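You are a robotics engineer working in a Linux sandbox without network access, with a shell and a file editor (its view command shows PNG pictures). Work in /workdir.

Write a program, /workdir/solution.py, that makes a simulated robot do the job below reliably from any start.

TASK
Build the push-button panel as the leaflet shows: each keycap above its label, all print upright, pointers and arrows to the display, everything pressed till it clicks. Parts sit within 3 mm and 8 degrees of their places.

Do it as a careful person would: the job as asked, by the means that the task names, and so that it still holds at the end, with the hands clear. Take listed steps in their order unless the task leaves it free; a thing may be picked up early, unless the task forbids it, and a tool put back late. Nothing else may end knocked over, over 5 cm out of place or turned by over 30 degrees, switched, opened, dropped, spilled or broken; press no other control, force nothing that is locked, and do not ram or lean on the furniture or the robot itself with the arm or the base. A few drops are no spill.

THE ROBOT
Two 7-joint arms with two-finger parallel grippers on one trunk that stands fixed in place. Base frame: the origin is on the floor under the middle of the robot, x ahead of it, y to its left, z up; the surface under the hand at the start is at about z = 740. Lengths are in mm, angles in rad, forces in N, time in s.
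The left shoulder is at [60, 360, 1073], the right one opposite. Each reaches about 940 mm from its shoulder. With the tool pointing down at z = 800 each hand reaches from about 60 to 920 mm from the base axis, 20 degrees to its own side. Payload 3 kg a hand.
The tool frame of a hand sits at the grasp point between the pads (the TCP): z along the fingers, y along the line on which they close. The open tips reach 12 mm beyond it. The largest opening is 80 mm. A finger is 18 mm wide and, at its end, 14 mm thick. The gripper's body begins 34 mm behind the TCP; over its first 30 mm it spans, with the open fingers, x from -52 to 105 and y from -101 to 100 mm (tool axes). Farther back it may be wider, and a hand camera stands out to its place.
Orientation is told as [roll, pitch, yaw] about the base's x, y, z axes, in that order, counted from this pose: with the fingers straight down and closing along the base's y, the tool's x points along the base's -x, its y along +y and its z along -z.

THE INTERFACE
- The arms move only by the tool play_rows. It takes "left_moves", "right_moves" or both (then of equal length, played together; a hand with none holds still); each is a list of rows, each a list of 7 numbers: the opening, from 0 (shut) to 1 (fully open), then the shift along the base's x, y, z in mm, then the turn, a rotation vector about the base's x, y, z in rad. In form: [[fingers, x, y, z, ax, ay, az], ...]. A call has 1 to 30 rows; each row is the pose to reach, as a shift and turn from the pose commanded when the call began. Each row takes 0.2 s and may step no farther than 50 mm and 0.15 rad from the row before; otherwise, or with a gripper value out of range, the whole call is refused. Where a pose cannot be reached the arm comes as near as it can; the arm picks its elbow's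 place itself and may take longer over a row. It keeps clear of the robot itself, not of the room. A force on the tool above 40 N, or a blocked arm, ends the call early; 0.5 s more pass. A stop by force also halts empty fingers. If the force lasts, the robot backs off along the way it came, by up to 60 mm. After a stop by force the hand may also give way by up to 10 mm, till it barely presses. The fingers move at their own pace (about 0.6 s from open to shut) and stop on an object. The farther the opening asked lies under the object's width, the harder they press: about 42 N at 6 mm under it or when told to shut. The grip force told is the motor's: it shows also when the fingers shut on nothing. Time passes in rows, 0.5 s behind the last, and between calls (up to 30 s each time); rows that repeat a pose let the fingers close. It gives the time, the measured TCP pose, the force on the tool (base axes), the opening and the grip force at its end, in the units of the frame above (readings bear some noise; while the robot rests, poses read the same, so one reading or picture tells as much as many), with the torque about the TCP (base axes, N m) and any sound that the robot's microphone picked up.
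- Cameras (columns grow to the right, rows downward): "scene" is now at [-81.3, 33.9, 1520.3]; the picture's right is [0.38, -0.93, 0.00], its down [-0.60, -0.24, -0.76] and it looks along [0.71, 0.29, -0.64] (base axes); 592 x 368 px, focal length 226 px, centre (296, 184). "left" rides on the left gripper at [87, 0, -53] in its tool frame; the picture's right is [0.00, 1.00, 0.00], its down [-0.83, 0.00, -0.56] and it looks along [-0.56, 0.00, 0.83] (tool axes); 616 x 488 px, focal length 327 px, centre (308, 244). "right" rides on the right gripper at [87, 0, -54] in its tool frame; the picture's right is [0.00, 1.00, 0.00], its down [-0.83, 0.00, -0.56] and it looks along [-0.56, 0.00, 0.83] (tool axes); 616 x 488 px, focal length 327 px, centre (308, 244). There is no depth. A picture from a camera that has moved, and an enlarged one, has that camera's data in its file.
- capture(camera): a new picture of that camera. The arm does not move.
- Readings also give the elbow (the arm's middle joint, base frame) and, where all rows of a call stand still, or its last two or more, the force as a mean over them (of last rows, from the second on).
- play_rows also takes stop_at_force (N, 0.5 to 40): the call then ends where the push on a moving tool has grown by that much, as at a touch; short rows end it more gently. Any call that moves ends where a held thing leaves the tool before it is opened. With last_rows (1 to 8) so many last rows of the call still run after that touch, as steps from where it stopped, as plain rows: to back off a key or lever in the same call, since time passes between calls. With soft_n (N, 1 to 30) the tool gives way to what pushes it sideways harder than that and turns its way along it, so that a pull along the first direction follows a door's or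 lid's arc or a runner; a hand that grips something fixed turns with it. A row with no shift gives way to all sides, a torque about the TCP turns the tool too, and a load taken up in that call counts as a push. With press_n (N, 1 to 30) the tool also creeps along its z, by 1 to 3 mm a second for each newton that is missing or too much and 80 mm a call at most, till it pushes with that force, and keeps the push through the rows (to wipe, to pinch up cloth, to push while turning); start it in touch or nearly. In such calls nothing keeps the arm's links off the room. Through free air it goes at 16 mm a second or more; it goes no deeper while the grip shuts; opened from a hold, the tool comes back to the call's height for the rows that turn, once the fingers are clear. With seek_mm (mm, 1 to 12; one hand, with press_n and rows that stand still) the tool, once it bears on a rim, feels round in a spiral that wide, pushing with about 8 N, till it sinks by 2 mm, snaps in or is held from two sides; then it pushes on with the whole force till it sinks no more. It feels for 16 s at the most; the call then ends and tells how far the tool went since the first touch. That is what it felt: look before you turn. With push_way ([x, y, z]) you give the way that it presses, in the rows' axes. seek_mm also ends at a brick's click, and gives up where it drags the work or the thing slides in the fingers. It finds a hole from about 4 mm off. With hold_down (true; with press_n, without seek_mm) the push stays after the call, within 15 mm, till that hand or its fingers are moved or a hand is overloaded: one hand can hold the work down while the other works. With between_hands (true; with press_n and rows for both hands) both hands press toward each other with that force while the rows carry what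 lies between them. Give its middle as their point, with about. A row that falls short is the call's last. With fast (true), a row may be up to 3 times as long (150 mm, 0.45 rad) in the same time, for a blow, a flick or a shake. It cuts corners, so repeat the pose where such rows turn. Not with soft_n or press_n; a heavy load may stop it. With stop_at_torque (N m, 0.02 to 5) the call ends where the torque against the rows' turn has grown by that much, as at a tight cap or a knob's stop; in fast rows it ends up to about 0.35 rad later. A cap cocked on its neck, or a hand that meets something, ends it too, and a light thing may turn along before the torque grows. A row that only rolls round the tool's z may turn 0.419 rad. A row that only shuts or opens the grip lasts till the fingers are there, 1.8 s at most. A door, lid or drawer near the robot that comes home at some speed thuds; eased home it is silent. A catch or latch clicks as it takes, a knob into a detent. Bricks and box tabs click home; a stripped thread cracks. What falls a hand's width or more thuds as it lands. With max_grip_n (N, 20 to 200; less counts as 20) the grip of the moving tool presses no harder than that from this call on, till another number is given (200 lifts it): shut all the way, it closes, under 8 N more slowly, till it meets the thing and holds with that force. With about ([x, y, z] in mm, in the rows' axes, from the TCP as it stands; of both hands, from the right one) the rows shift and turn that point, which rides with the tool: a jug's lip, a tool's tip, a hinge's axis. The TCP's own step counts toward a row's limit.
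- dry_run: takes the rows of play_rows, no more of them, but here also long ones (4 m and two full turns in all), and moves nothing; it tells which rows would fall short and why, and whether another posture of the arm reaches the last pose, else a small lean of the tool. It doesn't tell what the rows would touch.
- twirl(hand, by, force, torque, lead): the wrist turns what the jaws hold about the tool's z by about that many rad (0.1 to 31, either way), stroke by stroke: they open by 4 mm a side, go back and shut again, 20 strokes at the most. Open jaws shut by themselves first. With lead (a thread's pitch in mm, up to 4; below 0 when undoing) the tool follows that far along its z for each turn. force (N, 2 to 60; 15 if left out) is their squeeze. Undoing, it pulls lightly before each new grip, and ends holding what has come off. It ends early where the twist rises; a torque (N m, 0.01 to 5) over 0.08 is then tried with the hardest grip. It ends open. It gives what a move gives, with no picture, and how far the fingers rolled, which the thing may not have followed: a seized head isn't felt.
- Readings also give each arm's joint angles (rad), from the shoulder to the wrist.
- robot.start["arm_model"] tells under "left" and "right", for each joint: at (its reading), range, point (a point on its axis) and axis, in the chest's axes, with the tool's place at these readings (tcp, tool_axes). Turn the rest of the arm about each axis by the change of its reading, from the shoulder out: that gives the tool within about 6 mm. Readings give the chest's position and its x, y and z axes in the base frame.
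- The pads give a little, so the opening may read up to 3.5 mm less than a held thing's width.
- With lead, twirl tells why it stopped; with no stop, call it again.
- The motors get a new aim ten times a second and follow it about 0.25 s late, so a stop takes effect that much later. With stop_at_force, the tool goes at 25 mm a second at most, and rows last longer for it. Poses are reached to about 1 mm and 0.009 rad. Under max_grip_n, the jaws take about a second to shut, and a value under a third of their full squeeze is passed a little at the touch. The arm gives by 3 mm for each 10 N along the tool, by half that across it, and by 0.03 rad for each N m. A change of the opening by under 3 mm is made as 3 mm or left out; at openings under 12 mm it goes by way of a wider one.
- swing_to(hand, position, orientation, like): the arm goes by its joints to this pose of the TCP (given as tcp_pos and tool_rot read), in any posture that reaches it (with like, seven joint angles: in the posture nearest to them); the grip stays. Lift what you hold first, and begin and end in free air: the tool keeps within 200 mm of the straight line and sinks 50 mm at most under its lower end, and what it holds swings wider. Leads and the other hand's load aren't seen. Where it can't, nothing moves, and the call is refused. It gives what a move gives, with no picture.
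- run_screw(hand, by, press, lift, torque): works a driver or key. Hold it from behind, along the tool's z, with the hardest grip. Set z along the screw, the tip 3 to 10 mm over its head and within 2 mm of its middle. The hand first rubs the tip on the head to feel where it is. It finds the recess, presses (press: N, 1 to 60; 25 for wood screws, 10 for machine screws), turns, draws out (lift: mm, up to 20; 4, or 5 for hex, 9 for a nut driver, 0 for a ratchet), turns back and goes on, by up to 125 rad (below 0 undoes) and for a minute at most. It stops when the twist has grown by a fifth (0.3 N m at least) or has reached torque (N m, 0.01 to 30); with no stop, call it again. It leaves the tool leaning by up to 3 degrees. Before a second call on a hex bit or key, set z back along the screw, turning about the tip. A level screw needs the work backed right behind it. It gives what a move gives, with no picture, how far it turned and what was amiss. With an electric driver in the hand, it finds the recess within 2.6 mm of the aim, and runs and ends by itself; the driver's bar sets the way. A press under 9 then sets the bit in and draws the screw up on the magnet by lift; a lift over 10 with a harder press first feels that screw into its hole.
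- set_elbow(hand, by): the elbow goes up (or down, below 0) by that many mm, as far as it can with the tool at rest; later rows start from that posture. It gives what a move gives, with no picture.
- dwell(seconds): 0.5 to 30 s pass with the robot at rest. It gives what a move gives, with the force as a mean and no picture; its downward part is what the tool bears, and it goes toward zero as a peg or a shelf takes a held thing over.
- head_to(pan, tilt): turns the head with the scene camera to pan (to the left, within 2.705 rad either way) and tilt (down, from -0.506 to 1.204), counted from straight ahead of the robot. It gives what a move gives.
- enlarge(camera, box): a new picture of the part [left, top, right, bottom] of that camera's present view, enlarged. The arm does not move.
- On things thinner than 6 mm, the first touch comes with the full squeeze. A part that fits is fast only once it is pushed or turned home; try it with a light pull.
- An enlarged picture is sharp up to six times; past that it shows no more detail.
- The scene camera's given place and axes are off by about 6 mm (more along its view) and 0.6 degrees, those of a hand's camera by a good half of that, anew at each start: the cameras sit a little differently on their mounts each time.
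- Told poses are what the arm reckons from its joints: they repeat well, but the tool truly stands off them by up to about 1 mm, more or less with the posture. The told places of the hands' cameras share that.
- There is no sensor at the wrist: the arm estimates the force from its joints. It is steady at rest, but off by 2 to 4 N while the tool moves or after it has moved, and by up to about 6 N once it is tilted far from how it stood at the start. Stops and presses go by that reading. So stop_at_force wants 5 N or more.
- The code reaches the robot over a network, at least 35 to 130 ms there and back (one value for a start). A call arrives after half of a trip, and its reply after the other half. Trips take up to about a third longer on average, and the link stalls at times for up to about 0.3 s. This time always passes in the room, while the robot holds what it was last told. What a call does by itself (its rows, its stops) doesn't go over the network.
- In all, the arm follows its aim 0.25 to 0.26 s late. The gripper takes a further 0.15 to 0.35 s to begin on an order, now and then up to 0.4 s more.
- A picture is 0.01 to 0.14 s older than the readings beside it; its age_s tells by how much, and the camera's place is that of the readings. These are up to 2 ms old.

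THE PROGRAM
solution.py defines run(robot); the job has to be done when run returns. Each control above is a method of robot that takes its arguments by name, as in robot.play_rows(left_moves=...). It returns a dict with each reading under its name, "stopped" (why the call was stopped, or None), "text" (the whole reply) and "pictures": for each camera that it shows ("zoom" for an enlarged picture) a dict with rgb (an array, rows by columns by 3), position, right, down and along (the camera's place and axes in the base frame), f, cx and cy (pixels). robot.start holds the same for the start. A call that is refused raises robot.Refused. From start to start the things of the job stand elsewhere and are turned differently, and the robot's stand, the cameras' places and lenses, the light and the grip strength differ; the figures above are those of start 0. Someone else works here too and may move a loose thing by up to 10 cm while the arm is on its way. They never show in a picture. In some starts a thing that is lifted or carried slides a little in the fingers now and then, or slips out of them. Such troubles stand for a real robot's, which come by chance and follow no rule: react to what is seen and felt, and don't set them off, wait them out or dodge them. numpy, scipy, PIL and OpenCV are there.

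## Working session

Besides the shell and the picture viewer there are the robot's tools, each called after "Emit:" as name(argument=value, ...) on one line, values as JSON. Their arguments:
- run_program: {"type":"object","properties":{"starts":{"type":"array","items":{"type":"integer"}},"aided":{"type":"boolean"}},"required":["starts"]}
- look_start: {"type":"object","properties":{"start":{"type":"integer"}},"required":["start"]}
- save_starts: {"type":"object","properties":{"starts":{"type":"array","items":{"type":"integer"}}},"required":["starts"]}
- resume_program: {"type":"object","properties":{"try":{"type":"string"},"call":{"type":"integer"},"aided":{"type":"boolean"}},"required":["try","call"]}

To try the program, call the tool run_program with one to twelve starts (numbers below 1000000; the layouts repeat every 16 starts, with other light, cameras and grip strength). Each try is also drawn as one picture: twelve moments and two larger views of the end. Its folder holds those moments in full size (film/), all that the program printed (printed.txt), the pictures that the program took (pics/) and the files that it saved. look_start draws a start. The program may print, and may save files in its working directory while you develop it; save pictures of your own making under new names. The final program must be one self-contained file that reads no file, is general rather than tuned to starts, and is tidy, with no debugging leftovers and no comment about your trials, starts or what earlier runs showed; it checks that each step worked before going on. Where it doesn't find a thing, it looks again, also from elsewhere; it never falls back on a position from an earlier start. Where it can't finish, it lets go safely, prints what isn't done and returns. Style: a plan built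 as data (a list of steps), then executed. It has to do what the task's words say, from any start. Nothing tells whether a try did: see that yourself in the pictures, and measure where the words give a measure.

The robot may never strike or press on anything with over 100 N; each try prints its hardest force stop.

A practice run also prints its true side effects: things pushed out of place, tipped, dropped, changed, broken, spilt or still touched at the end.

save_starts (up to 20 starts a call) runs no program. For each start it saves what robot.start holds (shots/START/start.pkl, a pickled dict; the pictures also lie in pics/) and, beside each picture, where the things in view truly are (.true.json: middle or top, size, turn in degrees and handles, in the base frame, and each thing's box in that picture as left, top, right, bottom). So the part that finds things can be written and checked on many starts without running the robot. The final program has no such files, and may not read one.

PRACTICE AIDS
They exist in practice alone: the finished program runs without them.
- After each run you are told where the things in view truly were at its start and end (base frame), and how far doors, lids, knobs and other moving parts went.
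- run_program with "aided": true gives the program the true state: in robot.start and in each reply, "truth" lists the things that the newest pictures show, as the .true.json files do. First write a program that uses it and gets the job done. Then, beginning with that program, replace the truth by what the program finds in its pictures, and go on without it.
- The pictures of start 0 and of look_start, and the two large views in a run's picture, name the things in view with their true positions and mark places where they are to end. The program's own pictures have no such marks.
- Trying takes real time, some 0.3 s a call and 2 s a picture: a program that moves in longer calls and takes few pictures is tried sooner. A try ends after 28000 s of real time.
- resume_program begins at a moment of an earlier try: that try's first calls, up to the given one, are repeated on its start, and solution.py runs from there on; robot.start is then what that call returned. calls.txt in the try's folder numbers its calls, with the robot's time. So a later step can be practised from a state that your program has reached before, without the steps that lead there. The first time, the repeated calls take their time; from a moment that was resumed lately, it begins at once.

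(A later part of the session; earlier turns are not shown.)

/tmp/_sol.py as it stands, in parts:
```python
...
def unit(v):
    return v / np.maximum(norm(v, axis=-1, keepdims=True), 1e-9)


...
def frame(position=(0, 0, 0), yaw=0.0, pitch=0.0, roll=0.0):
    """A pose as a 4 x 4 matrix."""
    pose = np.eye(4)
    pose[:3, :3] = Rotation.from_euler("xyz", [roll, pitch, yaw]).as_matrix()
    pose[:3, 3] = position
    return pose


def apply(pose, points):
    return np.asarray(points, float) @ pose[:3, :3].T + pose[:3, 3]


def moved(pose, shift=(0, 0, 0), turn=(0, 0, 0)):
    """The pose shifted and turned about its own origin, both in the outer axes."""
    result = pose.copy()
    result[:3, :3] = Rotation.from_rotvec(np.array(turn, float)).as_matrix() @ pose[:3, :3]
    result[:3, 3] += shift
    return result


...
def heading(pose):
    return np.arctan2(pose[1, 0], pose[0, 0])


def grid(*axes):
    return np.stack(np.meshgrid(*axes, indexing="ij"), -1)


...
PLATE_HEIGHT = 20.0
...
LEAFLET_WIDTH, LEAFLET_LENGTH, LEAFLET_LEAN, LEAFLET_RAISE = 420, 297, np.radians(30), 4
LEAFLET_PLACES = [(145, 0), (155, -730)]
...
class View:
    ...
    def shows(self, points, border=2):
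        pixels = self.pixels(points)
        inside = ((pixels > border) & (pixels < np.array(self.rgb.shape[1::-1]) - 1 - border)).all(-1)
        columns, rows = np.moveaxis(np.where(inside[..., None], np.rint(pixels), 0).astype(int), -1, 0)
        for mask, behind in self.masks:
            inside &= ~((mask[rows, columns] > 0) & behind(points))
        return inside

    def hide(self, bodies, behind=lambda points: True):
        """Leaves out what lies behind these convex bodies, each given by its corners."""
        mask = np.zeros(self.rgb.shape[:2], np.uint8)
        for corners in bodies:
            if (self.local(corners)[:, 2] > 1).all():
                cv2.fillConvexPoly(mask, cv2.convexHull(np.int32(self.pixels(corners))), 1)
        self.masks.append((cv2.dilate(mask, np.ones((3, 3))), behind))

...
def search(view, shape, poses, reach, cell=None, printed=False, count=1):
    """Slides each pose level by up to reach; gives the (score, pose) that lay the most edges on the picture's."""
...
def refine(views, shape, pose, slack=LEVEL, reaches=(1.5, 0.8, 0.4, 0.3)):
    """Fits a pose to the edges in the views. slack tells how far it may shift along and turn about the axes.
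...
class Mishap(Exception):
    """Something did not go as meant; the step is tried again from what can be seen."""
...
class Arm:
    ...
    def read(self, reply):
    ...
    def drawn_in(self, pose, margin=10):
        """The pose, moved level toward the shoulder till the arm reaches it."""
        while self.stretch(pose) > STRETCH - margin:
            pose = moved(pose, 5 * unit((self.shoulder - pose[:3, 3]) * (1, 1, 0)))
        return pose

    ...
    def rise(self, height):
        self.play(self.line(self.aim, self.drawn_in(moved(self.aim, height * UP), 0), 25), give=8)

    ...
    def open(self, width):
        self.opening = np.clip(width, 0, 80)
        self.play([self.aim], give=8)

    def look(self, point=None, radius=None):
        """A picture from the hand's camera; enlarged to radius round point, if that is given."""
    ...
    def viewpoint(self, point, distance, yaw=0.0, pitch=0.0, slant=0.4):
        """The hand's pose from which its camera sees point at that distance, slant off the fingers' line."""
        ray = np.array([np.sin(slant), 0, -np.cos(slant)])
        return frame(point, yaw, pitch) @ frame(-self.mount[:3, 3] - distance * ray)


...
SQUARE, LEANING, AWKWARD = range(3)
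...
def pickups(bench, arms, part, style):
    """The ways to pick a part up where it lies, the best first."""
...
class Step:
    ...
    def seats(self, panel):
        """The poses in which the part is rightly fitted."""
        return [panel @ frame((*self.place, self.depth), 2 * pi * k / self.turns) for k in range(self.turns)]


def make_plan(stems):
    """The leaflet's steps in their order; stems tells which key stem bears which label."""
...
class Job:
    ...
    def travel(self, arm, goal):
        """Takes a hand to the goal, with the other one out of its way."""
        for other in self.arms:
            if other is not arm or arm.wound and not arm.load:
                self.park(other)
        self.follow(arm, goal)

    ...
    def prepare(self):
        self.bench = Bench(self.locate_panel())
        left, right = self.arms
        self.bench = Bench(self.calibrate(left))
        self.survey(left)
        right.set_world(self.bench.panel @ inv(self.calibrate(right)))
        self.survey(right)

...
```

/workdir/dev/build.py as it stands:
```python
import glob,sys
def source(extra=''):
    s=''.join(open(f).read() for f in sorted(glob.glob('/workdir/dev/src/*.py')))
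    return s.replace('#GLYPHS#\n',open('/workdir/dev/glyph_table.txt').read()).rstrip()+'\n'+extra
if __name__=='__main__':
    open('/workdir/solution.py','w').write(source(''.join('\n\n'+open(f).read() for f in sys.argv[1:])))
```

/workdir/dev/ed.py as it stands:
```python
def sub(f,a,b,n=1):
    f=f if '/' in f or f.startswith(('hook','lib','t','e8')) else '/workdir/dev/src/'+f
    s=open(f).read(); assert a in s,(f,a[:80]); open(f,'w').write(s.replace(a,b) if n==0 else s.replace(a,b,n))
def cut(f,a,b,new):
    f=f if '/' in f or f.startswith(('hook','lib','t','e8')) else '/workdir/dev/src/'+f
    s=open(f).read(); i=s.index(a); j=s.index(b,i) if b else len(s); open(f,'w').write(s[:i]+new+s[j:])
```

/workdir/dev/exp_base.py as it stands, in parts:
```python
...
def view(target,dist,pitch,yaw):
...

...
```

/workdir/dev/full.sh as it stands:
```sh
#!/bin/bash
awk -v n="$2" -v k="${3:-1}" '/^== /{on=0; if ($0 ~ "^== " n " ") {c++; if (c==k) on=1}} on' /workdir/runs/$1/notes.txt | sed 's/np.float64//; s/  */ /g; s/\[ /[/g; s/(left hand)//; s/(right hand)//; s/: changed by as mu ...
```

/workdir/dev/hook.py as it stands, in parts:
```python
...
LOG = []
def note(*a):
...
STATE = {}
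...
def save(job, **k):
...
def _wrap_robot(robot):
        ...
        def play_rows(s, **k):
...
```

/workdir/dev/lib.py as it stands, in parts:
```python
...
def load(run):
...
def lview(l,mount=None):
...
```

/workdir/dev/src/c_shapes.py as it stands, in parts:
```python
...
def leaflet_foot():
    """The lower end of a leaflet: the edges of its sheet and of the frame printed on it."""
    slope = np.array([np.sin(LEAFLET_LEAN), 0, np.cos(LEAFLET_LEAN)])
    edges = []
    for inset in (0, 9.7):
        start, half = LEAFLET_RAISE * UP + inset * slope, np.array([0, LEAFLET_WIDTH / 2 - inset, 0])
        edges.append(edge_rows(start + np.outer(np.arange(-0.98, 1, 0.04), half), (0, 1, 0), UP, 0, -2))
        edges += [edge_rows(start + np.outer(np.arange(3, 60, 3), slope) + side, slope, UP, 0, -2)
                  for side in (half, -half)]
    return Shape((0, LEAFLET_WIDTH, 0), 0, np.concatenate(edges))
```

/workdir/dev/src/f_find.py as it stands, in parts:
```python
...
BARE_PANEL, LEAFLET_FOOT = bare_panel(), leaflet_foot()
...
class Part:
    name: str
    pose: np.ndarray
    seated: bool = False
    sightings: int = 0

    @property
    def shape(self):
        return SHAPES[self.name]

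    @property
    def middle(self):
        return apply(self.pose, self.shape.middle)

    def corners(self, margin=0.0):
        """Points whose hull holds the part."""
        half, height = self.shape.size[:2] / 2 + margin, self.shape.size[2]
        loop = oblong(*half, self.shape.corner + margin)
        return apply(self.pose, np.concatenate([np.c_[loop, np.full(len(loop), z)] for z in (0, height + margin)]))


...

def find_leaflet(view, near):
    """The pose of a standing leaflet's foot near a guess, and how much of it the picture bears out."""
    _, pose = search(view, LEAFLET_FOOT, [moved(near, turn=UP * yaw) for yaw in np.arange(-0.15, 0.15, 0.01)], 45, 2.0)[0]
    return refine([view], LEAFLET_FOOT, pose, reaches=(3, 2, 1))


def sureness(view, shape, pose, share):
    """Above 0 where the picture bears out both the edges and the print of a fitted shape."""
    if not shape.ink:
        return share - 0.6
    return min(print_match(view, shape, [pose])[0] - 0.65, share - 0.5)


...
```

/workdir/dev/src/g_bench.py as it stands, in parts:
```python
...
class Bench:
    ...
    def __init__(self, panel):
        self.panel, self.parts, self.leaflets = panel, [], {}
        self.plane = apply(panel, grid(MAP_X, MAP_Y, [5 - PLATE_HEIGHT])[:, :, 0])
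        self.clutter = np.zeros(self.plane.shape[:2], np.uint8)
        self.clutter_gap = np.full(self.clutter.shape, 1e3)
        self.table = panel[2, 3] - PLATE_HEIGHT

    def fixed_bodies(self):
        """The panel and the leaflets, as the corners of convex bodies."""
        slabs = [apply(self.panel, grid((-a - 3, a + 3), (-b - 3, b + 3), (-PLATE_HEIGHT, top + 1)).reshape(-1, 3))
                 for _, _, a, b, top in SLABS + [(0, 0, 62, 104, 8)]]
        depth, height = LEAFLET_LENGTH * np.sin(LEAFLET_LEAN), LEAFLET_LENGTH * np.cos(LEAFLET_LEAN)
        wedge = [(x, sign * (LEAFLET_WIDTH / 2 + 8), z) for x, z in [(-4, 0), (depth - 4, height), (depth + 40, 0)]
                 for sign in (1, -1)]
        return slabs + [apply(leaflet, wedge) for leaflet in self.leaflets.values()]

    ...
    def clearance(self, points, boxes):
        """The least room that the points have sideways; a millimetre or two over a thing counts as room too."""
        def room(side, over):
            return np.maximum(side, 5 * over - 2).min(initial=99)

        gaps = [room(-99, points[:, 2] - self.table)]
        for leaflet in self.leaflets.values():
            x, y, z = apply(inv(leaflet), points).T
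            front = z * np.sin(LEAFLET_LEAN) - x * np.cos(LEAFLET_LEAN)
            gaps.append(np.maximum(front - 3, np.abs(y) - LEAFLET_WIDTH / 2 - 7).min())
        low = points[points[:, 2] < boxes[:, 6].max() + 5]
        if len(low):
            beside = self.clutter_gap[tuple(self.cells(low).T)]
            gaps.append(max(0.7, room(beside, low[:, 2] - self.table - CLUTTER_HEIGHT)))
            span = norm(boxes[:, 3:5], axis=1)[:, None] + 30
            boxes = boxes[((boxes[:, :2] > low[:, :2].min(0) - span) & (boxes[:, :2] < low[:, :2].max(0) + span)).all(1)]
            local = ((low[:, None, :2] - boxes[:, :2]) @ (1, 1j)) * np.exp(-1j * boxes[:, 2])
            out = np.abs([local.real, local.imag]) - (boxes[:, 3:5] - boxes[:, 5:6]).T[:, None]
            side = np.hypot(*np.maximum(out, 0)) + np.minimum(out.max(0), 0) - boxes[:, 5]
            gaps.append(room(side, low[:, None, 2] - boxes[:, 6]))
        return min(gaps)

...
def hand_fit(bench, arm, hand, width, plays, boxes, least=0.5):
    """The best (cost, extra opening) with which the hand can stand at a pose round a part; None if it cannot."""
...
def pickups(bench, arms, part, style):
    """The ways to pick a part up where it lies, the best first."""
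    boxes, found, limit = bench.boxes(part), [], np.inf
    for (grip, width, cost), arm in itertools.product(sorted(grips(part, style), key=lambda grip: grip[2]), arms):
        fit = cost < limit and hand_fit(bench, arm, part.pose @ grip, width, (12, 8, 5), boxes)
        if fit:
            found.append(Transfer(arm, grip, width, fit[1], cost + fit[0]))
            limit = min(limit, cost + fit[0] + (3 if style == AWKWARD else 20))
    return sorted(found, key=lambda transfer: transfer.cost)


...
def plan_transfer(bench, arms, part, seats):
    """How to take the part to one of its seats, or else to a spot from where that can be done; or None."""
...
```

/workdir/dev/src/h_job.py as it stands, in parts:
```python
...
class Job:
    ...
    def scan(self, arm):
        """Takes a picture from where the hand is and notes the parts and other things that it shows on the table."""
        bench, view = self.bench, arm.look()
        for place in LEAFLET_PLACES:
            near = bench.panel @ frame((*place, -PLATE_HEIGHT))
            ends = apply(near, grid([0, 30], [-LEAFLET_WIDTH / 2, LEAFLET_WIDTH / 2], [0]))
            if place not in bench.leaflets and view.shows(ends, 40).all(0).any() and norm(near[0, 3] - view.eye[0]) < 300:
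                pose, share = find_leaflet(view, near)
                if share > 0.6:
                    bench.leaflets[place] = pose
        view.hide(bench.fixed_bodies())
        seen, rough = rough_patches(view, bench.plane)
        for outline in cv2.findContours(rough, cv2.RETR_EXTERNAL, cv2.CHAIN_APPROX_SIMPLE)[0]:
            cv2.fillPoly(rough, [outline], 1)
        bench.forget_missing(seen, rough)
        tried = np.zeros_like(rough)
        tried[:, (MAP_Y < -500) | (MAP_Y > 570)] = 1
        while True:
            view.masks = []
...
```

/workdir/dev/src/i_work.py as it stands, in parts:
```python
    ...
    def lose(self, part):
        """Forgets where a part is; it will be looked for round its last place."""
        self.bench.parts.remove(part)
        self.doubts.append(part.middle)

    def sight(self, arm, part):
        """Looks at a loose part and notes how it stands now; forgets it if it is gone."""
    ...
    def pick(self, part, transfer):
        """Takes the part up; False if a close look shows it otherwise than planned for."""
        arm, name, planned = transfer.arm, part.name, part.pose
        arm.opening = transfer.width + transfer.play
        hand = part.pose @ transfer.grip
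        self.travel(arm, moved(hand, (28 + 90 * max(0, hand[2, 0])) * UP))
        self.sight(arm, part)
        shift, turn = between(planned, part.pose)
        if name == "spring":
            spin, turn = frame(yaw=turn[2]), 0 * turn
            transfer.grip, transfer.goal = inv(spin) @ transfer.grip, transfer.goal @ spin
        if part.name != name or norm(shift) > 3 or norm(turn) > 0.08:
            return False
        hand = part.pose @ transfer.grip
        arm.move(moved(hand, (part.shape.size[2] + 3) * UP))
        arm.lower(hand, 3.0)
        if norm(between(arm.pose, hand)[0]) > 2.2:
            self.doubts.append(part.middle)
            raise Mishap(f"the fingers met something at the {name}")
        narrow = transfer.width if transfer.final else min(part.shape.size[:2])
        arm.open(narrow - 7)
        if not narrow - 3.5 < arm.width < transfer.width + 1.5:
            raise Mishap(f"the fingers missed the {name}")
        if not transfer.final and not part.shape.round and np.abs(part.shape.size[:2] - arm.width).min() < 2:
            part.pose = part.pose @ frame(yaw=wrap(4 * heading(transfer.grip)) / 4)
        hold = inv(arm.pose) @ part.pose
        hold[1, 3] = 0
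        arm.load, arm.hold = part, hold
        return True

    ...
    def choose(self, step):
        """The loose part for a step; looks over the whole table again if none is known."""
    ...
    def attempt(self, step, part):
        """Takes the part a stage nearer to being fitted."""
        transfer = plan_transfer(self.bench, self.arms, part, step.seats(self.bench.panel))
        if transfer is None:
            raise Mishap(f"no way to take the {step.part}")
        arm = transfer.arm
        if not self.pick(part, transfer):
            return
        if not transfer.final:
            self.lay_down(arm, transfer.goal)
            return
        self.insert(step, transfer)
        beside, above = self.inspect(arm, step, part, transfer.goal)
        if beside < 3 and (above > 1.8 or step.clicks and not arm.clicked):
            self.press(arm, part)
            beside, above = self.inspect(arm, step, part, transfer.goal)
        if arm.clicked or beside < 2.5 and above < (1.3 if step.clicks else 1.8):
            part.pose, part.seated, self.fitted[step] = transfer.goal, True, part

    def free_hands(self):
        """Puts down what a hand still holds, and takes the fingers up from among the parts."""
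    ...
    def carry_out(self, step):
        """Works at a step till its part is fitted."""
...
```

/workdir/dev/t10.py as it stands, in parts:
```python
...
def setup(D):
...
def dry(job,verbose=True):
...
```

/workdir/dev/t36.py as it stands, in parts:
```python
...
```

View /workdir/pics/a.png

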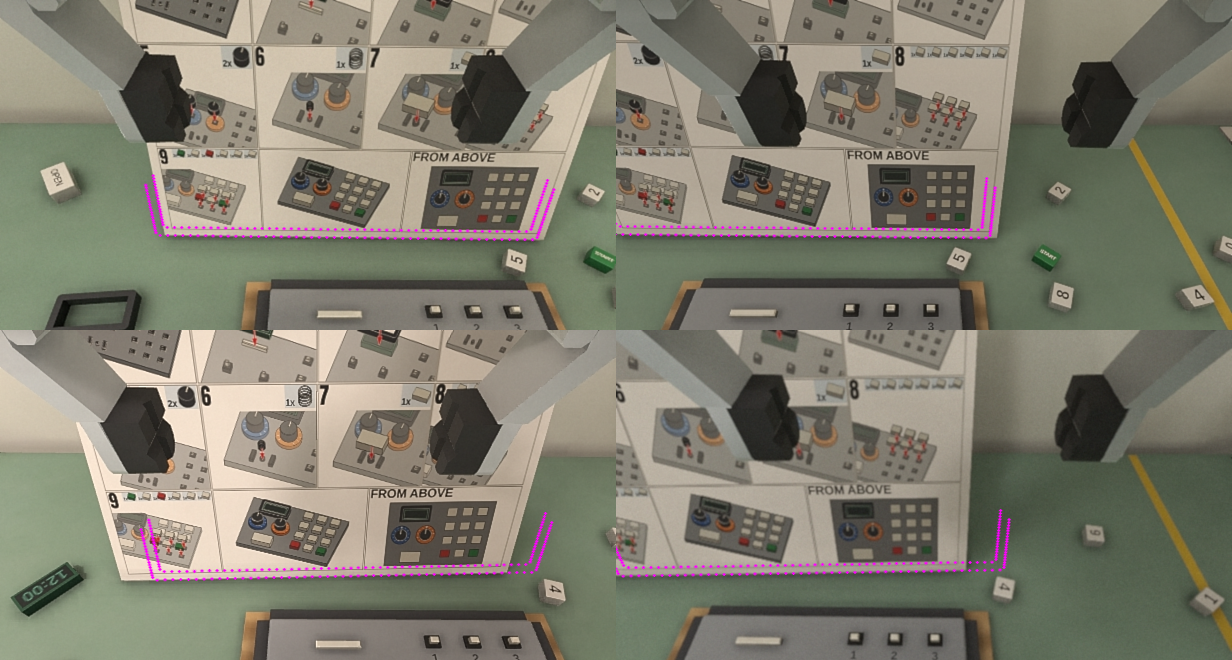

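```bash
cd /workdir/dev; python - <<'E'
from ed import *
sub('c_shapes.py','np.arange(3, 60, 3), slope)','np.arange(3, 100, 2.5), slope)')
cut('f_find.py','def find_leaflet(','def sureness','''def find_leaflet(view, near):
    """The pose of a standing leaflet's foot near a guess, and how much of it the picture bears out."""
    poses = [near @ frame((0, y, 0), yaw) for y in (0, -80, 80) for yaw in np.arange(-0.12, 0.12, 0.01)]
    _, pose = search(view, LEAFLET_FOOT, poses, 45, 2.0)[0]
    return refine([view], LEAFLET_FOOT, pose, reaches=(3, 2, 1))


''')
E
time python t36.py 2>&1 | grep -v pictures
```

```text
0 16 159,5 0.78 | 160,6 0.86 | 160,4 0.81 | 157,5 0.87 | 156,-737 0.89
0 16 159,5 0.82 | 161,5 0.91 | 161,4 0.77 | 158,5 0.85 | 156,-736 0.78
0 0 160,7 0.77 | 159,6 0.91
1 17 150,-15 0.76 | 150,-15 0.85 | 151,-18 0.51 | 149,-17 0.58 | 157,-736 0.76
2 18 123,-16 0.64 | 106,-22 0.36 | 122,-17 0.77 | 123,-17 0.78 | 157,-736 0.86
2 18 122,-16 0.65 | 123,-9 0.30 | 114,-20 0.39 | 123,-17 0.76 | 157,-736 0.91
3 3 157,0 0.84 | 158,1 0.94 | 157,0 0.73 | 157,-1 0.58 | 157,-735 0.79
3 19 157,1 0.72 | 155,0 0.92 | 158,-1 0.81 | 156,-1 0.83 | 157,-736 0.93
4 20 157,1 0.81 | 159,0 0.82 | 157,0 0.86 | 156,-1 0.60 | 156,-736 0.73
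4 36 157,1 0.83 | 158,0 0.82 | 157,-1 0.77 | 157,0 0.78 | 157,-736 0.53
4 4 157,-1 0.83 | 160,0 0.86 | 157,-1 0.83 | 156,-1 0.92 | 155,-736 0.94
5 5 139,-8 0.84 | 138,-7 0.92 | 138,-8 0.61 | 139,-9 0.59 | 157,-735 0.71
5 21 139,-8 0.80 | 140,-7 0.96 | 138,-9 0.82 | 139,-8 0.83 | 157,-736 0.76
6 6 152,3 0.86 | 152,3 0.90 | 153,3 0.86 | 154,2 0.84 | 158,-736 0.93
6 22 152,3 0.83 | 153,3 0.78 | 151,-1 0.58 | 150,2 0.87 | 154,-737 0.93
7 23 133,-13 0.77 | 134,-13 0.91 | 129,-11 0.59 | 133,-13 0.55 | 157,-736 0.67
7 39 134,-13 0.68 | 136,-13 0.96 | 134,-13 0.83 | 135,-17 0.55 | 159,-737 0.70
7 7 136,-12 0.69 | 134,-14 0.52 | 130,-10 0.63 | 135,-14 0.64 | 158,-736 0.74
8 24 146,17 0.60 | 150,28 0.42 | 150,22 0.88 | 152,27 0.19 | 159,-736 0.65
8 8 148,20 0.36 | 151,25 0.38 | 150,22 0.83 | 148,22 0.86 | 155,-736 0.73
9 25 157,0 0.88 | 157,0 0.96 | 157,0 0.80 | 158,0 0.77 | 157,-736 0.71
9 9 157,1 0.80 | 158,1 0.70 | 157,-1 0.79
10 10 157,1 0.80 | 157,1 0.93 | 157,-1 0.85 | 157,0 0.80 | 156,-735 0.74
10 26 157,0 0.80 | 158,0 0.80 | 157,0 0.82 | 161,1 0.82 | 160,-734 0.84
10 10 156,1 0.82 | 155,1 0.85
11 27 142,37 0.28 | 149,39 0.75 | 150,46 0.59 | 153,33 0.31 | 158,-736 0.65
11 11 150,49 0.55 | 150,39 0.84 | 150,37 0.84 | 149,39 0.87 | 156,-735 0.67
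12 28 137,79 0.78 | 138,80 0.89 | 137,77 0.69 | 139,76 0.67 | 155,-737 0.72
12 12 137,79 0.73 | 139,80 0.82
13 29 135,14 0.76 | 139,18 0.77 | 137,17 0.82 | 138,20 0.22 | 155,-736 0.77
13 13 134,16 0.51 | 137,18 0.86 | 138,18 0.61 | 139,25 0.53 | 158,-735 0.71
14 30 154,5 0.84 | 153,5 0.83 | 155,4 0.81 | 155,4 0.83 | 157,-736 0.83
14 14 155,4 0.83 | 155,5 0.98
15 31 156,0 0.78 | 157,1 0.91 | 156,0 0.77 | 157,0 0.80 | 157,-736 0.79
15 15 156,0 0.77 | 159,-1 0.91 | 157,-1 0.81 | 154,-2 0.85 | 153,-738 0.78
real	1m5.211s
user	0m59.535s
sys	0m2.039s
```

```bash
cd /workdir/dev; cat > t37.py <<'E'
from lib import *
for r in ('026_start17','025_start18','026_start39','023_start24','017_start8','026_start27','026_start28','026_start29','026_start30','026_start19'):
    D=load(r); P=D['panel']; out=[]
    for l in [l for l in D['log'] if l['tag']=='scan' and not l['args']][:8]:
        v=lview(l); near=P@frame((145,0,-20)); ends=apply(near,grid([0,30],[-210,210],[0]))
        if v.shows(ends,40).all(0).any() and norm(near[0,3]-v.eye[0])<300:
            poses=[near@frame((0,y,0),yaw) for y in (0,-80,80) for yaw in np.arange(-0.08,0.08,0.01)]
            fits=[refine([v],LEAFLET_FOOT,p,(9,9,1e-3,1e-5,0.3,1),reaches=(4,3,2,1,1)) for _,p in search(v,LEAFLET_FOOT,poses,45,2.0,count=6)]
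            k=int(np.argmax([f[1] for f in fits])); pose,share=fits[k]; e=np.degrees(Rotation.from_matrix(pose[:3,:3]).as_euler('xyz'))
            out.append('%d,%d p%.1f y%.1f %.2f #%d'%(*(inv(P)@pose)[:2,3].round(),e[1],e[2],share,k))
    print(r,' | '.join(out))
E
python t37.py | grep -v pictures
```

```text
026_start17 150,-15 p0.1 y0.5 0.76 #2 | 150,-15 p0.2 y0.5 0.86 #0 | 151,-15 p-1.7 y0.8 0.84 #1 | 148,-15 p3.1 y0.7 0.64 #0
025_start18 123,-18 p-5.5 y-0.6 0.81 #3 | 124,-6 p-0.5 y-0.3 0.66 #2 | 122,-17 p-1.0 y-0.4 0.86 #1 | 123,-16 p2.7 y-0.7 0.73 #0
026_start39 134,-15 p-5.6 y-3.5 0.82 #2 | 135,-14 p1.1 y-3.7 0.87 #0 | 134,-13 p-0.1 y-3.4 0.84 #1 | 135,-15 p1.7 y-3.6 0.64 #2
023_start24 148,19 p-0.1 y0.8 0.67 #0 | 150,22 p-0.0 y-0.8 0.89 #1 | 151,22 p-1.3 y-0.7 0.90 #0 | 152,21 p-0.8 y-0.6 0.82 #4
017_start8 148,18 p-0.4 y0.9 0.72 #1 | 151,22 p0.7 y-0.5 0.83 #1 | 150,22 p-1.1 y-0.6 0.91 #3 | 149,21 p-1.1 y-0.6 0.81 #0
026_start27 148,38 p-0.1 y-0.6 0.68 #3 | 149,41 p-3.6 y-0.7 0.78 #5 | 150,38 p-1.5 y-0.5 0.86 #2 | 150,38 p-0.9 y-0.5 0.85 #5
026_start28 138,78 p-0.9 y1.9 0.87 #0 | 139,80 p-4.7 y1.9 0.87 #2 | 138,79 p-6.4 y1.8 0.85 #5 | 142,76 p-0.9 y-0.7 0.75 #4
026_start29 138,17 p-0.6 y-3.5 0.83 #5 | 139,17 p0.7 y-3.6 0.80 #2 | 138,17 p-0.5 y-3.4 0.83 #0 | 137,7 p0.0 y-3.5 0.60 #5
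026_start30 154,5 p-0.5 y-2.2 0.85 #2 | 153,5 p1.0 y-2.4 0.85 #0 | 155,4 p-1.2 y-2.3 0.91 #3 | 155,4 p-1.4 y-2.1 0.84 #0
026_start19 157,1 p-0.8 y-0.4 0.80 #1 | 156,2 p-3.1 y-0.1 0.88 #1 | 158,-1 p-0.0 y-0.4 0.81 #1 | 156,-1 p-1.3 y-0.3 0.81 #0
```

```bash
cd /workdir/dev; python - <<'E'
from ed import *
sub('f_find.py','''    _, pose = search(view, LEAFLET_FOOT, poses, 45, 2.0)[0]
    return refine([view], LEAFLET_FOOT, pose, reaches=(3, 2, 1))
''','''    fits = [refine([view], LEAFLET_FOOT, pose, reaches=(4, 3, 2, 1, 1))
            for _, pose in search(view, LEAFLET_FOOT, poses, 45, 2.0, count=8)]
    return max(fits, key=lambda fit: fit[1])
''')
sub('f_find.py','np.arange(-0.12, 0.12, 0.01)','np.arange(-0.12, 0.12, 0.008)')
cut('h_job.py','        for place in LEAFLET_PLACES:','        view.hide(bench.fixed_bodies())','        bench.note_leaflets(view)\n')
sub('g_bench.py','''        self.panel, self.parts, self.leaflets = panel, [], {}
''','''        self.panel, self.parts = panel, []
        self.leaflets, self.leaflet_shares = {}, {}
''')
sub('g_bench.py','''    def fixed_bodies(self):''','''    def note_leaflets(self, view):
        """Keeps the best fit so far of each leaflet whose side is in the view."""
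        for place in LEAFLET_PLACES:
            near = self.panel @ frame((*place, -PLATE_HEIGHT))
            sides = apply(near, grid([0, 30], [-LEAFLET_WIDTH / 2, LEAFLET_WIDTH / 2], [0]))
            if view.shows(sides, 40).all(0).any() and abs(near[0, 3] - view.eye[0]) < 300:
                pose, share = find_leaflet(view, near)
                if share > self.leaflet_shares.get(place, 0.5):
                    self.leaflets[place], self.leaflet_shares[place] = pose, share

    def fixed_bodies(self):''')
sub('g_bench.py','''            front = z * np.sin(LEAFLET_LEAN) - x * np.cos(LEAFLET_LEAN)
            gaps.append(np.maximum(front - 3, np.abs(y) - LEAFLET_WIDTH / 2 - 7).min())''','''            front = (z - LEAFLET_RAISE) * np.sin(LEAFLET_LEAN) - x * np.cos(LEAFLET_LEAN)
            gaps.append(np.maximum(front, np.abs(y) - LEAFLET_WIDTH / 2 - 1).min())''')
E
cat > t38.py <<'E'
from t10 import *
R={0:'024_start16',1:'026_start17',2:'025_start18',3:'026_start19',4:'026_start36',5:'026_start21',6:'026_start22',7:'026_start39',8:'017_start8',9:'018_start9',10:'026_start26',11:'026_start27',12:'026_start28',13:'026_start29',14:'026_start30',15:'026_start31'}
def prep(s):
    D=load(R.get(s,s)); job=setup(D); b=job.bench; b.leaflets={}
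    for l in [l for l in D['log'] if l['tag']=='scan' and not l['args']][:8]: b.note_leaflets(lview(l))
    return D,job
if __name__=='__main__':
    for s in map(int,sys.argv[1:]):
        D,job=prep(s); b=job.bench
        print('##',s,[((inv(b.panel)@v)[:2,3].round().tolist(),round(np.degrees(heading(v)),1),round(float(b.leaflet_shares[k]),2)) for k,v in b.leaflets.items()],flush=True)
        dry(job,False)
E
(python t38.py 0 1 2 3 4 5 6 7 > /tmp/a.txt 2>&1 &  python t38.py 8 9 10 11 12 13 14 15 > /tmp/b.txt 2>&1; wait); cat /tmp/a.txt /tmp/b.txt | cut -c1-150
```

```text
## 0 [([161.0, 5.0], np.float64(0.6), 0.91), ([146.0, -732.0], np.float64(0.2), 0.79)]
## 1 [([150.0, -15.0], np.float64(0.5), 0.86), ([157.0, -736.0], np.float64(0.1), 0.74)]
8            [ 875. -281.] right [-17.  90.] 12 2.4 16.7 True 21 19 0.1
## 2 [([123.0, -17.0], np.float64(-0.6), 0.85), ([157.0, -736.0], np.float64(-0.4), 0.9)]
9            [ 834. -228.] right [-9. 90.] 12 2.4 16.0 True 23 14 0.1
## 3 [([155.0, 0.0], np.float64(-0.3), 0.89), ([157.0, -736.0], np.float64(-0.0), 0.72)]
## 4 [([157.0, 1.0], np.float64(-0.3), 0.84), ([159.0, -734.0], np.float64(1.9), 0.74)]
## 5 [([141.0, -7.0], np.float64(0.6), 0.97), ([157.0, -736.0], np.float64(-0.2), 0.72)]
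spring       [885. 340.] left [ 52. 180.] 5 10 19.4 False 36 36 5.9
## 6 [([150.0, 2.0], np.float64(-3.1), 0.87), ([154.0, -737.0], np.float64(-0.2), 0.94)]
## 7 [([136.0, -13.0], np.float64(-3.4), 0.96), ([159.0, -737.0], np.float64(0.1), 0.7)]
## 8 [([150.0, 22.0], np.float64(-0.5), 0.84), ([155.0, -736.0], np.float64(-0.1), 0.73)]
## 9 [([159.0, -1.0], np.float64(-0.0), 0.86), ([159.0, -737.0], np.float64(-0.2), 0.72)]
## 10 [([157.0, 0.0], np.float64(0.2), 0.83), ([160.0, -735.0], np.float64(-0.2), 0.7)]
STOP         [828. -38.] right [17. 15.] 12 10 17.3 False 14 13 1.2
## 11 [([150.0, 38.0], np.float64(-0.5), 0.87), ([148.0, -731.0], np.float64(0.1), 0.7)]
5            [ 781. -173.] right [17. 90.] 12 2.4 16.6 True 24 11 0.1
## 12 [([138.0, 79.0], np.float64(2.0), 0.91), ([155.0, -737.0], np.float64(0.3), 0.72)]
## 13 [([137.0, 17.0], np.float64(-3.4), 0.85), ([155.0, -735.0], np.float64(-0.5), 0.92)]
display      [896. 244.] left [ -26. -110.] 12 10 21.1 False 11 21 0.9
## 14 [([153.0, 5.0], np.float64(-2.3), 0.85), ([157.0, -736.0], np.float64(-0.3), 0.72)]
## 15 [([157.0, 1.0], np.float64(2.2), 0.91), ([156.0, -736.0], np.float64(-0.5), 0.85)]
```

```bash
cd /workdir/dev; cat > t39.py <<'E'
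from t38 import *
for s,name in ((5,'spring'),(13,'display'),(10,'STOP')):
    D,job=prep(s); b=job.bench; sp=[p for p in b.parts if p.name==name][0]; p0=sp.pose.copy()
    b.parts=[p for p in b.parts if p is sp or p.name not in ('bezel','display','blue ring','orange ring','knob') or name=='display']
    print(name,apply(inv(b.leaflets[(145,0)]),p0[:3,3]))
    for d in ((0,0),(0,-2),(0,-4),(3,0),(3,-3),(0,2)):
        sp.pose=moved(p0,(*d,0)); o=pickups(b,job.arms,sp,AWKWARD)
        print(d,len(o),[(np.degrees(Rotation.from_matrix((sp.pose@t.grip)[:3,:3]).as_euler('xyz')).round()[1:].tolist(),round(t.width),t.play,round(float(t.cost),1)) for t in o[:3]],flush=True)
E
python t39.py
```

```text
spring [ 82.09 239.59   0.  ]
(0, 0) 6 [([52.0, 127.0], 42, 5, 16.8), ([52.0, 132.0], 42, 5, 17.3), ([52.0, 122.0], 42, 8, 17.7)]
(0, -2) 3 [([52.0, 127.0], 42, 5, 19.0), ([52.0, 122.0], 42, 5, 19.3), ([52.0, 127.0], 72, 5, 24.6)]
(0, -4) 0 []
(3, 0) 5 [([52.0, 127.0], 42, 5, 17.3), ([52.0, 132.0], 42, 5, 17.3), ([52.0, 122.0], 42, 8, 18.2)]
(3, -3) 1 [([52.0, 122.0], 42, 5, 21.6)]
(0, 2) 6 [([52.0, 127.0], 42, 8, 15.8), ([52.0, 132.0], 42, 8, 16.1), ([52.0, 122.0], 42, 12, 17.0)]
display [ 77.22 277.27   0.  ]
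(0, 0) 17 [([-26.0, -41.0], 45, 12, 18.9), ([-26.0, -46.0], 48, 12, 20.0), ([-26.0, -41.0], 58, 12, 20.3)]
(0, -2) 16 [([-26.0, -41.0], 45, 12, 19.0), ([-26.0, -46.0], 48, 12, 20.0), ([-26.0, -46.0], 60, 12, 20.8)]
(0, -4) 14 [([-26.0, -41.0], 45, 12, 19.0), ([-26.0, -46.0], 48, 12, 20.0), ([-26.0, -46.0], 60, 12, 20.9)]
(3, 0) 15 [([-26.0, -46.0], 48, 12, 20.5), ([-26.0, -41.0], 58, 12, 20.7), ([52.0, 134.0], 48, 12, 20.9)]
(3, -3) 12 [([-26.0, -46.0], 48, 12, 20.5), ([-26.0, -46.0], 60, 12, 21.3), ([43.0, 124.0], 55, 12, 21.5)]
(0, 2) 19 [([-26.0, -41.0], 45, 12, 18.8), ([-26.0, -41.0], 58, 12, 19.6), ([-26.0, -46.0], 48, 12, 19.9)]
STOP [-44.46   6.16  -0.  ]
(0, 0) 63 [([26.0, 167.0], 27, 12, 14.1), ([26.0, 162.0], 26, 8, 14.6), ([26.0, 172.0], 27, 12, 14.8)]
(0, -2) 70 [([26.0, 167.0], 27, 12, 14.1), ([26.0, 162.0], 26, 8, 14.4), ([26.0, 172.0], 27, 12, 14.8)]
(0, -4) 70 [([26.0, 167.0], 27, 12, 14.1), ([26.0, 162.0], 26, 8, 14.3), ([26.0, 172.0], 27, 12, 14.8)]
(3, 0) 35 [([34.0, 152.0], 23, 8, 11.2), ([34.0, 152.0], 23, 8, 11.5), ([26.0, 152.0], 23, 5, 11.8)]
(3, -3) 35 [([34.0, 152.0], 23, 8, 11.0), ([26.0, 152.0], 23, 5, 11.5), ([34.0, 152.0], 23, 8, 11.8)]
(0, 2) 59 [([26.0, 167.0], 27, 12, 14.1), ([26.0, 162.0], 26, 8, 14.7), ([26.0, 172.0], 27, 12, 14.8)]
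```

```bash
cd /workdir/dev; ./full.sh 026_start26 START | grep -v "push<" | head -24 | cut -c1-150; echo; ./full.sh 026_start26 5 | grep -v "push<" | head -36 | cut -c1-150; echo;  ./full.sh 026_start29 display | head -24 | cut -c1-150
```

```text
== START 74
plan_transfer START [839.23 -330.42 740.44] [0. 0. 3.9] ('right', '[0. 0. 13.6] [0. 0. 90.]', 12, 2.4, (11.1), True)
 650.7 r follow<g [840.45 -331.13 782.04] err [1.22 -0.71 0. ] [-0. -0. -5.] F [1.3 0.3 0.1] w 31.3 [-0.1 1.2 0.2 1. -0.2 1. -1.5] 
sight START [841.5 -329.35 739.56] [0. 0. 3.9]
 651.8 r move<pick [841.27 -328.97 768.57] err [0.89 0.05 0.26] [-1. -0. 3.] F [3. 0.3 -1.2] w 31.3 
 653.5 r move<lower [841.67 -328.57 753.07] err [1.29 0.45 -0.24] [-0. -0. 3.] F [1.5 0.4 0.8] w 31.3 
 654.6 r open<pick [841.87 -328.57 753.27] err [1.49 0.45 -0.04] [-1. -0. 3.] F [1. 0.6 0.6] w 18.4 
pick True [-0.74 0. -13.71] [0.1 0. -90.2]
LOST [686.19 -160.16 801.97] 12.2 stopped in row 8 : the held thing left the tool; the commanded pose is now the measured one
 ! follow Mishap('the START has slipped out')
 ! attempt Mishap('the START has slipped out')
 659.8 r follow<g [632.29 -161.1 943.87] err [0.93 0.01 -0.06] [2. -2. -3.] F [3.1 -1.5 -0.7] w 12.2 [0.3 0.3 0. 2. -0. 0.8 0.4] 
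plan_transfer START [741.88 -217. 740.44] [0. 0. 4.3] ('right', '[0. 0. 13.6] [0. 0. 90.]', 12, 2.4, (10.6), True)
 667.5 r follow<g [743.29 -216.16 782.29] err [1.41 0.85 0.25] [0. -2. 1.] F [3.4 -0.1 1.6] w 31.3 [-0. 0.9 0.3 1.6 -0.3 0.7 -1.3] 
sight START [743.42 -215.52 740.51] [0. 0. 4.2]
 668.5 r move<pick [743.24 -215.4 769.46] err [0.94 0.49 0.59] [0. -2. 2.] F [0.9 -0.6 1.1] w 31.3 
 670.2 r move<lower [742.84 -215.81 754.16] err [0.54 0.09 0.29] [-0. -0. 2.] F [3.7 -1.7 -0.9] w 31.3 
 672.1 r open<pick [742.94 -215.71 754.16] err [0.64 0.19 0.29] [0. -2. 2.] F [3.7 -1.8 -0.9] w 18.4 
pick True [0.15 0. -13.65] [-0. 0.1 -90.1]
 673.7 r follow<g [666.27 -141.99 804.46] err [0.35 -0.95 0.37] [2. 0. -2.] F [2. -0.7 -0.4] w 18.4 [0.1 0.7 0.3 1.8 -0.3 0.7 -1. ] 
check_hold [-0.16 -0.35 -13.97] [0.5 0.4 -90.9]
 674.5 r move<insert [665.14 -140.54 792.11] err [0.52 -0.17 0.03] [1. -0. 1.] F [1.7 -0.8 0.2] w 18.4 
seat_here [0.65 0.21 -0.32] [-1.1 0. 5.1]
check_hold [-0.39 -0.37 -13.85] [0.3 0.3 -90.8]

== 5 68
plan_transfer 5 [718.5 -324.32 740.44] [-0. 0. 159.6] ('right', '[0. 0. 13.6] [0. 0. -90.]', 12, 2.4, (11.2), True)
 449.2 r follow<g [720.43 -323.75 782.45] err [1.93 0.57 0.41] [-5. 2. -0.] F [1.2 -0.4 1.8] w 29.6 [-0. 0.8 0.1 1.7 -0.1 0.6 -1.1] 
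sight 5 [720.3 -324.06 740.4 ] [-0. 0. 159.8]
 450.1 r move<pick [720.05 -323.59 769.26] err [1.25 0.78 -0.15] [-5. 2. -4.] F [1. -0.6 -0.9] w 29.6 
 451.8 r move<lower [720.26 -323.99 754.16] err [1.45 0.38 -0.25] [-4. 3. -4.] F [2.5 -0.8 -1.9] w 29.6 
 453.1 r open<pick [720.16 -323.99 754.16] err [1.35 0.38 -0.25] [-4. 3. -4.] F [2.5 -0.7 -1.9] w 18.4 
pick True [0.06 0. -13.75] [-0.3 0.1 90.2]
 458.6 r follow<g [737.25 -104.67 804.06] err [1.32 0.24 -0.14] [-2. -4. 3.] F [1. 0.3 -1.2] w 18.4 [0.6 0.9 -0.4 1.4 0.4 0.9 1.7] 
check_hold [-0.47 -0.28 -13.82] [0.1 -0.1 90.2]
 459.5 r move<insert [736.36 -105.45 792.54] err [1.58 0.18 0.15] [0. 2. -2.] F [0.6 0. 0.1] w 18.4 
seat_here [-0.12 -0.31 -0.28] [0.9 -0.3 2.2]
check_hold [-0.52 -0.27 -13.78] [0.1 -0.1 90.2]
 ! attempt Mishap('the 5 does not go on')
 462.2 r follow<g [516.72 6.27 773.59] err [1.48 0.66 -0.63] [-1. 2. -1.] F [2.4 0.5 -0.5] w 18.4 [1.1 0.7 -0.4 2. 0.5 0.5 1.9] 
check_hold [-0.56 -0.26 -13.76] [0.1 -0.1 90.2]
 465.0 r move<lower [515.31 6.03 754.54] err [1.6 1.04 2.15] [3. -2. 1.] F [1.6 -1. 3.4] w 18.4 
 465.8 r ease<lay_down [515.41 6.13 754.54] err [1.22 0.66 0.07] [0. 0. 0.] F [2.5 -0.4 -0.2] w 18.4 
 466.9 r open<let_go [515.41 6.03 754.54] err [1.22 0.56 0.07] [0. 0. 0.] F [2.5 -0.3 -0.5] w 29.2 
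 468.0 r rise<let_go [515.31 6.33 782.54] err [1.12 0.86 0.07] [-0. -0. 0.] F [2.1 -1. -2.8] w 29.2 
plan_transfer 5 [515.15 6.72 740.44] [0. 0. 0.] ('right', '[0. 0. 13.6] [0. 0. 90.]', 12, 2.4, (10.6), True)
 474.7 r follow<g [516.3 7.54 781.74] err [1.15 0.82 -0.3 ] [2. -2. 1.] F [3.3 -0.3 -1. ] w 29.2 [0.5 0.6 0.2 2.1 -0.2 0.5 -0.7] 
sight 5 [515.44 5.58 740.67] [0. 0. -0.9]
 475.6 r move<pick [515.31 4.85 769.71] err [1.11 -0.37 0.13] [-5. -2. -2.] F [1.8 -0.4 1.3] w 29.2 
 477.4 r move<lower [514.9 5.85 754.11] err [0.71 0.62 -0.47] [-7. 0. -1.] F [1.8 0.1 -0.2] w 29.2 
 478.5 r open<pick [515.11 5.15 754.41] err [0.91 -0.07 -0.17] [-7. 0. -1.] F [0.5 -1.2 -0.4] w 18.4 
pick True [0.54 0. -13.74] [0.4 -0. -90. ]
 481.4 r follow<g [737.31 -104.43 804.71] err [1.36 0.91 0.53] [-0. -3. -5.] F [0.7 0.4 -1.7] w 18.4 [0.2 0.9 0.2 1.4 -0.2 0.8 -1.1] 
check_hold [0.1 -0.46 -13.61] [0.5 0.1 -91. ]
 483.0 r move<insert [735.11 -105.14 792.13] err [0.84 0.55 0.1 ] [1. -3. -4.] F [2.7 -1. -1.1] w 18.4 
seat_here [0.31 0.07 0.12] [-0.1 0.4 -0.3]
check_hold [0.2 -0.49 -13.67] [0.5 -0.1 -91. ]
 483.9 r move<insert [736.59 -104.84 784.91] err [2.01 0.68 0.54] [1. -5. -6.] F [1.2 -1.8 -1.6] w 18.4 
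 485.4 r move<lower [736.69 -104.94 782.01] err [2.11 0.58 5.94] [1. -5. -6.] F [-0.1 0.3 -0.8] w 18.4 stopped in row 5 
 491.6 r feel_in<g [737.18 -103.94 778.91] err [1.58 1.18 -2.97] [-11. 11. -3.] F [2.2 0.5 1.9] w 18.4 the right tool went since the first touch: [0.7
feel_in [737.58 -103.99 765.23]

== display 52
plan_transfer display [895.67 243.95 740.11] [-0. -0. 69.1] ('left', '[0. 0. 16.32] [0. -25.8 -105. ]', 12, 10, (20.2), False)
 136.7 r follow<g [599.24 -539.55 940.21] err [-0.76 0.45 0.1 ] [0. 0. -1.] F [1.4 -1.7 0.4] w 80.0 [-0.3 0.2 -0.1 2.1 0. 0.8 -0.3] 
 139.4 l follow<g [896.08 241.3 824.72] err [0.41 -2.66 1.15] [4. -1. -3.] F [0.5 0.1 -1.2] w 52.0 [-0. 1.2 0.2 1. 0. 0.6 -0.6] 
sight display [895.51 245.18 739.56] [0. 0. 69.1]
 141.2 l move<pick [895.48 245.82 769.47] err [0.5 -0.19 0.13] [2. -2. -2.] F [0. -0.8 -1. ] w 52.0 
 143.1 l move<lower [895.48 246.22 757.37] err [0.5 0.21 2.03] [2. -2. -2.] F [0. -0.6 -0.1] w 52.0 stopped in row 5 
 144.3 l open<pick [895.58 246.32 757.37] err [0.58 0.42 -0.13] [0. 0. 0.] F [-0.1 -0.7 -0.4] w 25.6 
pick True [-7.19 0. -16.3 ] [25.8 0.1 90.2]
 149.9 l follow<g [514.88 -44.28 778.07] err [0.36 -0.04 0.16] [-5. -1. -2.] F [-0.2 0. -1. ] w 25.6 [0.6 0.7 0.1 2.2 0.2 -0.2 -0.3] 
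 ! check_hold Mishap('the display sits badly in the fingers')
 153.3 l move<lower [514.1 -43.34 757.2 ] err [-0.21 0.34 1.71] [-5. -1. -2.] F [0.5 -0.5 0.1] w 25.6 stopped in row 12 
 154.0 l ease<lay_down [514.1 -43.34 757.2 ] err [0. 0.06 -0. ] [1. 1. -0.] F [0.7 -0.7 -0.1] w 25.6 
 155.2 l open<let_go [514.1 -43.34 757.2 ] err [0. 0.06 -0. ] [1. 1. -0.] F [0.7 -0.6 -0.2] w 36.4 
 156.2 l rise<let_go [514. -43.74 785.1 ] err [-0.1 -0.34 -0.1 ] [1. 1. 0.] F [-0.1 0.2 -0.9] w 36.4 
plan_transfer display [514.56 -43.8 740.11] [0. 0. 44.9] ('right', '[0. 0. 13.6] [0. 0. 90.]', 12, 6, (5.8), True)
 160.8 l follow<g [600.6 538.86 940.6 ] err [0.6 -1.14 0.49] [-0. 3. 2.] F [-0.3 -0.2 -1.1] w 36.4 [-0. 0.2 -0.3 2.1 0.1 0.8 -0.4] 
 166.0 r follow<g [513.61 -44.57 782.11] err [-0.95 -0.77 0.4 ] [1. 1. -1.] F [1.2 -0.2 1.2] w 37.6 [0.2 0.6 0.4 2.2 -0.5 0.5 -1.4] 
sight display [516.49 -45.15 739.87] [0. 0. 43.3]
 166.9 r move<pick [515.82 -44.17 767.74] err [-1.75 0.52 0.53] [1. 1. 1.] F [1.4 0.4 -0.1] w 37.6 
 168.4 r move<lower [516.22 -44.77 753.84] err [-1.36 -0.09 0.63] [1. 1. 1.] F [0.4 0.1 1.7] w 37.6 
 169.6 r open<pick [516.21 -44.87 753.94] err [-1.36 -0.19 0.73] [1. 1. 1.] F [0.3 0. 1.6] w 25.6 
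pick True [-0.42 0. -14.07] [-0.1 -0. -90.1]
 171.9 r follow<g [715.1 16.28 804.24] err [-2.09 0.18 0.06] [1. 4. 3.] F [1.3 -0.6 0.4] w 25.6 [0.4 1. 0.3 1.2 -0.3 0.9 -0.9] 
```

```bash
cd /workdir/dev; python - <<'E'
from ed import *
sub('f_find.py','''    sightings: int = 0
''','''    sightings: int = 0
    balks: tuple = ()   # the closing lines along which the fingers could not take it
''')
sub('g_bench.py','''        fit = cost < limit and hand_fit(bench, arm, part.pose @ grip, width, (12, 8, 5), boxes)
''','''        hand = part.pose @ grip
        cost += 4 * sum(abs(hand[:3, 1] @ line) > 0.95 for line in part.balks)
        fit = cost < limit and hand_fit(bench, arm, hand, width, (12, 8, 5), boxes)
''')
sub('i_work.py','''            self.doubts.append(part.middle)
            raise Mishap(f"the fingers met''','''            self.doubts.append(part.middle)
            part.balks += (hand[:3, 1],)
            raise Mishap(f"the fingers met''')
sub('i_work.py','''            raise Mishap(f"the fingers missed''','''            part.balks += (hand[:3, 1],)
            raise Mishap(f"the fingers missed''')
sub('i_work.py','''        if transfer is None:
''','''        if transfer is None:
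            self.lose(part)
''')
E
cat > e12.py <<'E'
_carry = Job.carry_out
_init0 = Job.__init__
def run(robot):
    robot = _wrap_robot(robot); job = Job(robot); job.prepare(); plan = make_plan(job.stems)
    first = [(p.name, p.pose) for p in job.bench.parts]
    seed = int(abs(job.bench.panel[1, 3]) + 0.5); rng = np.random.default_rng(int(first[0][1][0, 3]))
    keep = 0 if seed > 80 else 11
    drops = []
    for k, step in enumerate(plan):
        STATE['step'] = step.part; note('==', step.part)
        if k < keep: job.carry_out(step); continue
        try:
            part = job.choose(step)
            t = plan_transfer(job.bench, job.arms, part, step.seats(job.bench.panel)); arm = t.arm
            if not t.final or not job.pick(part, t): continue
            at = (rng.uniform(-70, 70), rng.uniform(-130, 130 if keep == 0 else 60), 30)
            if k % 4 == 0: at = (*step.place, 30)
            way = unit(np.array([*(part.pose[:2, 3] - apply(job.bench.panel, at)[:2]), 0])) * (k % 4 != 0)
            goal = job.bench.panel @ frame(at, heading(t.goal) + (rng.uniform(-.6, .6) if k % 4 else 0)) @ inv(arm.hold)
            job.travel(arm, moved(goal, way * 70))
            arm.load = None; job.bench.parts.remove(part)
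            rows = arm.rows([moved(goal, way * d) for d in (35, 0, -35, -35)])
            for r in rows[arm.side + '_moves']: r[0] = min(1, (arm.width + 10) / 80)
            arm.read(robot.play_rows(**rows)); arm.aim = moved(goal, way * -35); arm.opening = arm.width
            arm.rise(30); arm.open(80)
            point = apply(job.bench.panel, (*at[:2], 5)); n0 = len(LOG)
            for yaw, pitch in ((0, 0.1), (-1.2 * arm.hand, -0.1), (1.2 * arm.hand, -0.1)):
                try: job.travel(arm, arm.drawn_in(arm.viewpoint(point, 200, yaw, pitch)))
                except Mishap: continue
                arm.look(point, 85)
            drops.append(dict(name=part.name, at=point, looks=list(range(n0, len(LOG))), parts=[(p.name, p.pose, p.seated) for p in job.bench.parts]))
        except Mishap as e: note('skip', e); job.free_hands()
    save(job, first=first, drops=drops)
E
cd ..; python dev/build.py dev/hook.py dev/e12.py; python -c "import solution"
```

```text
(no output)
```

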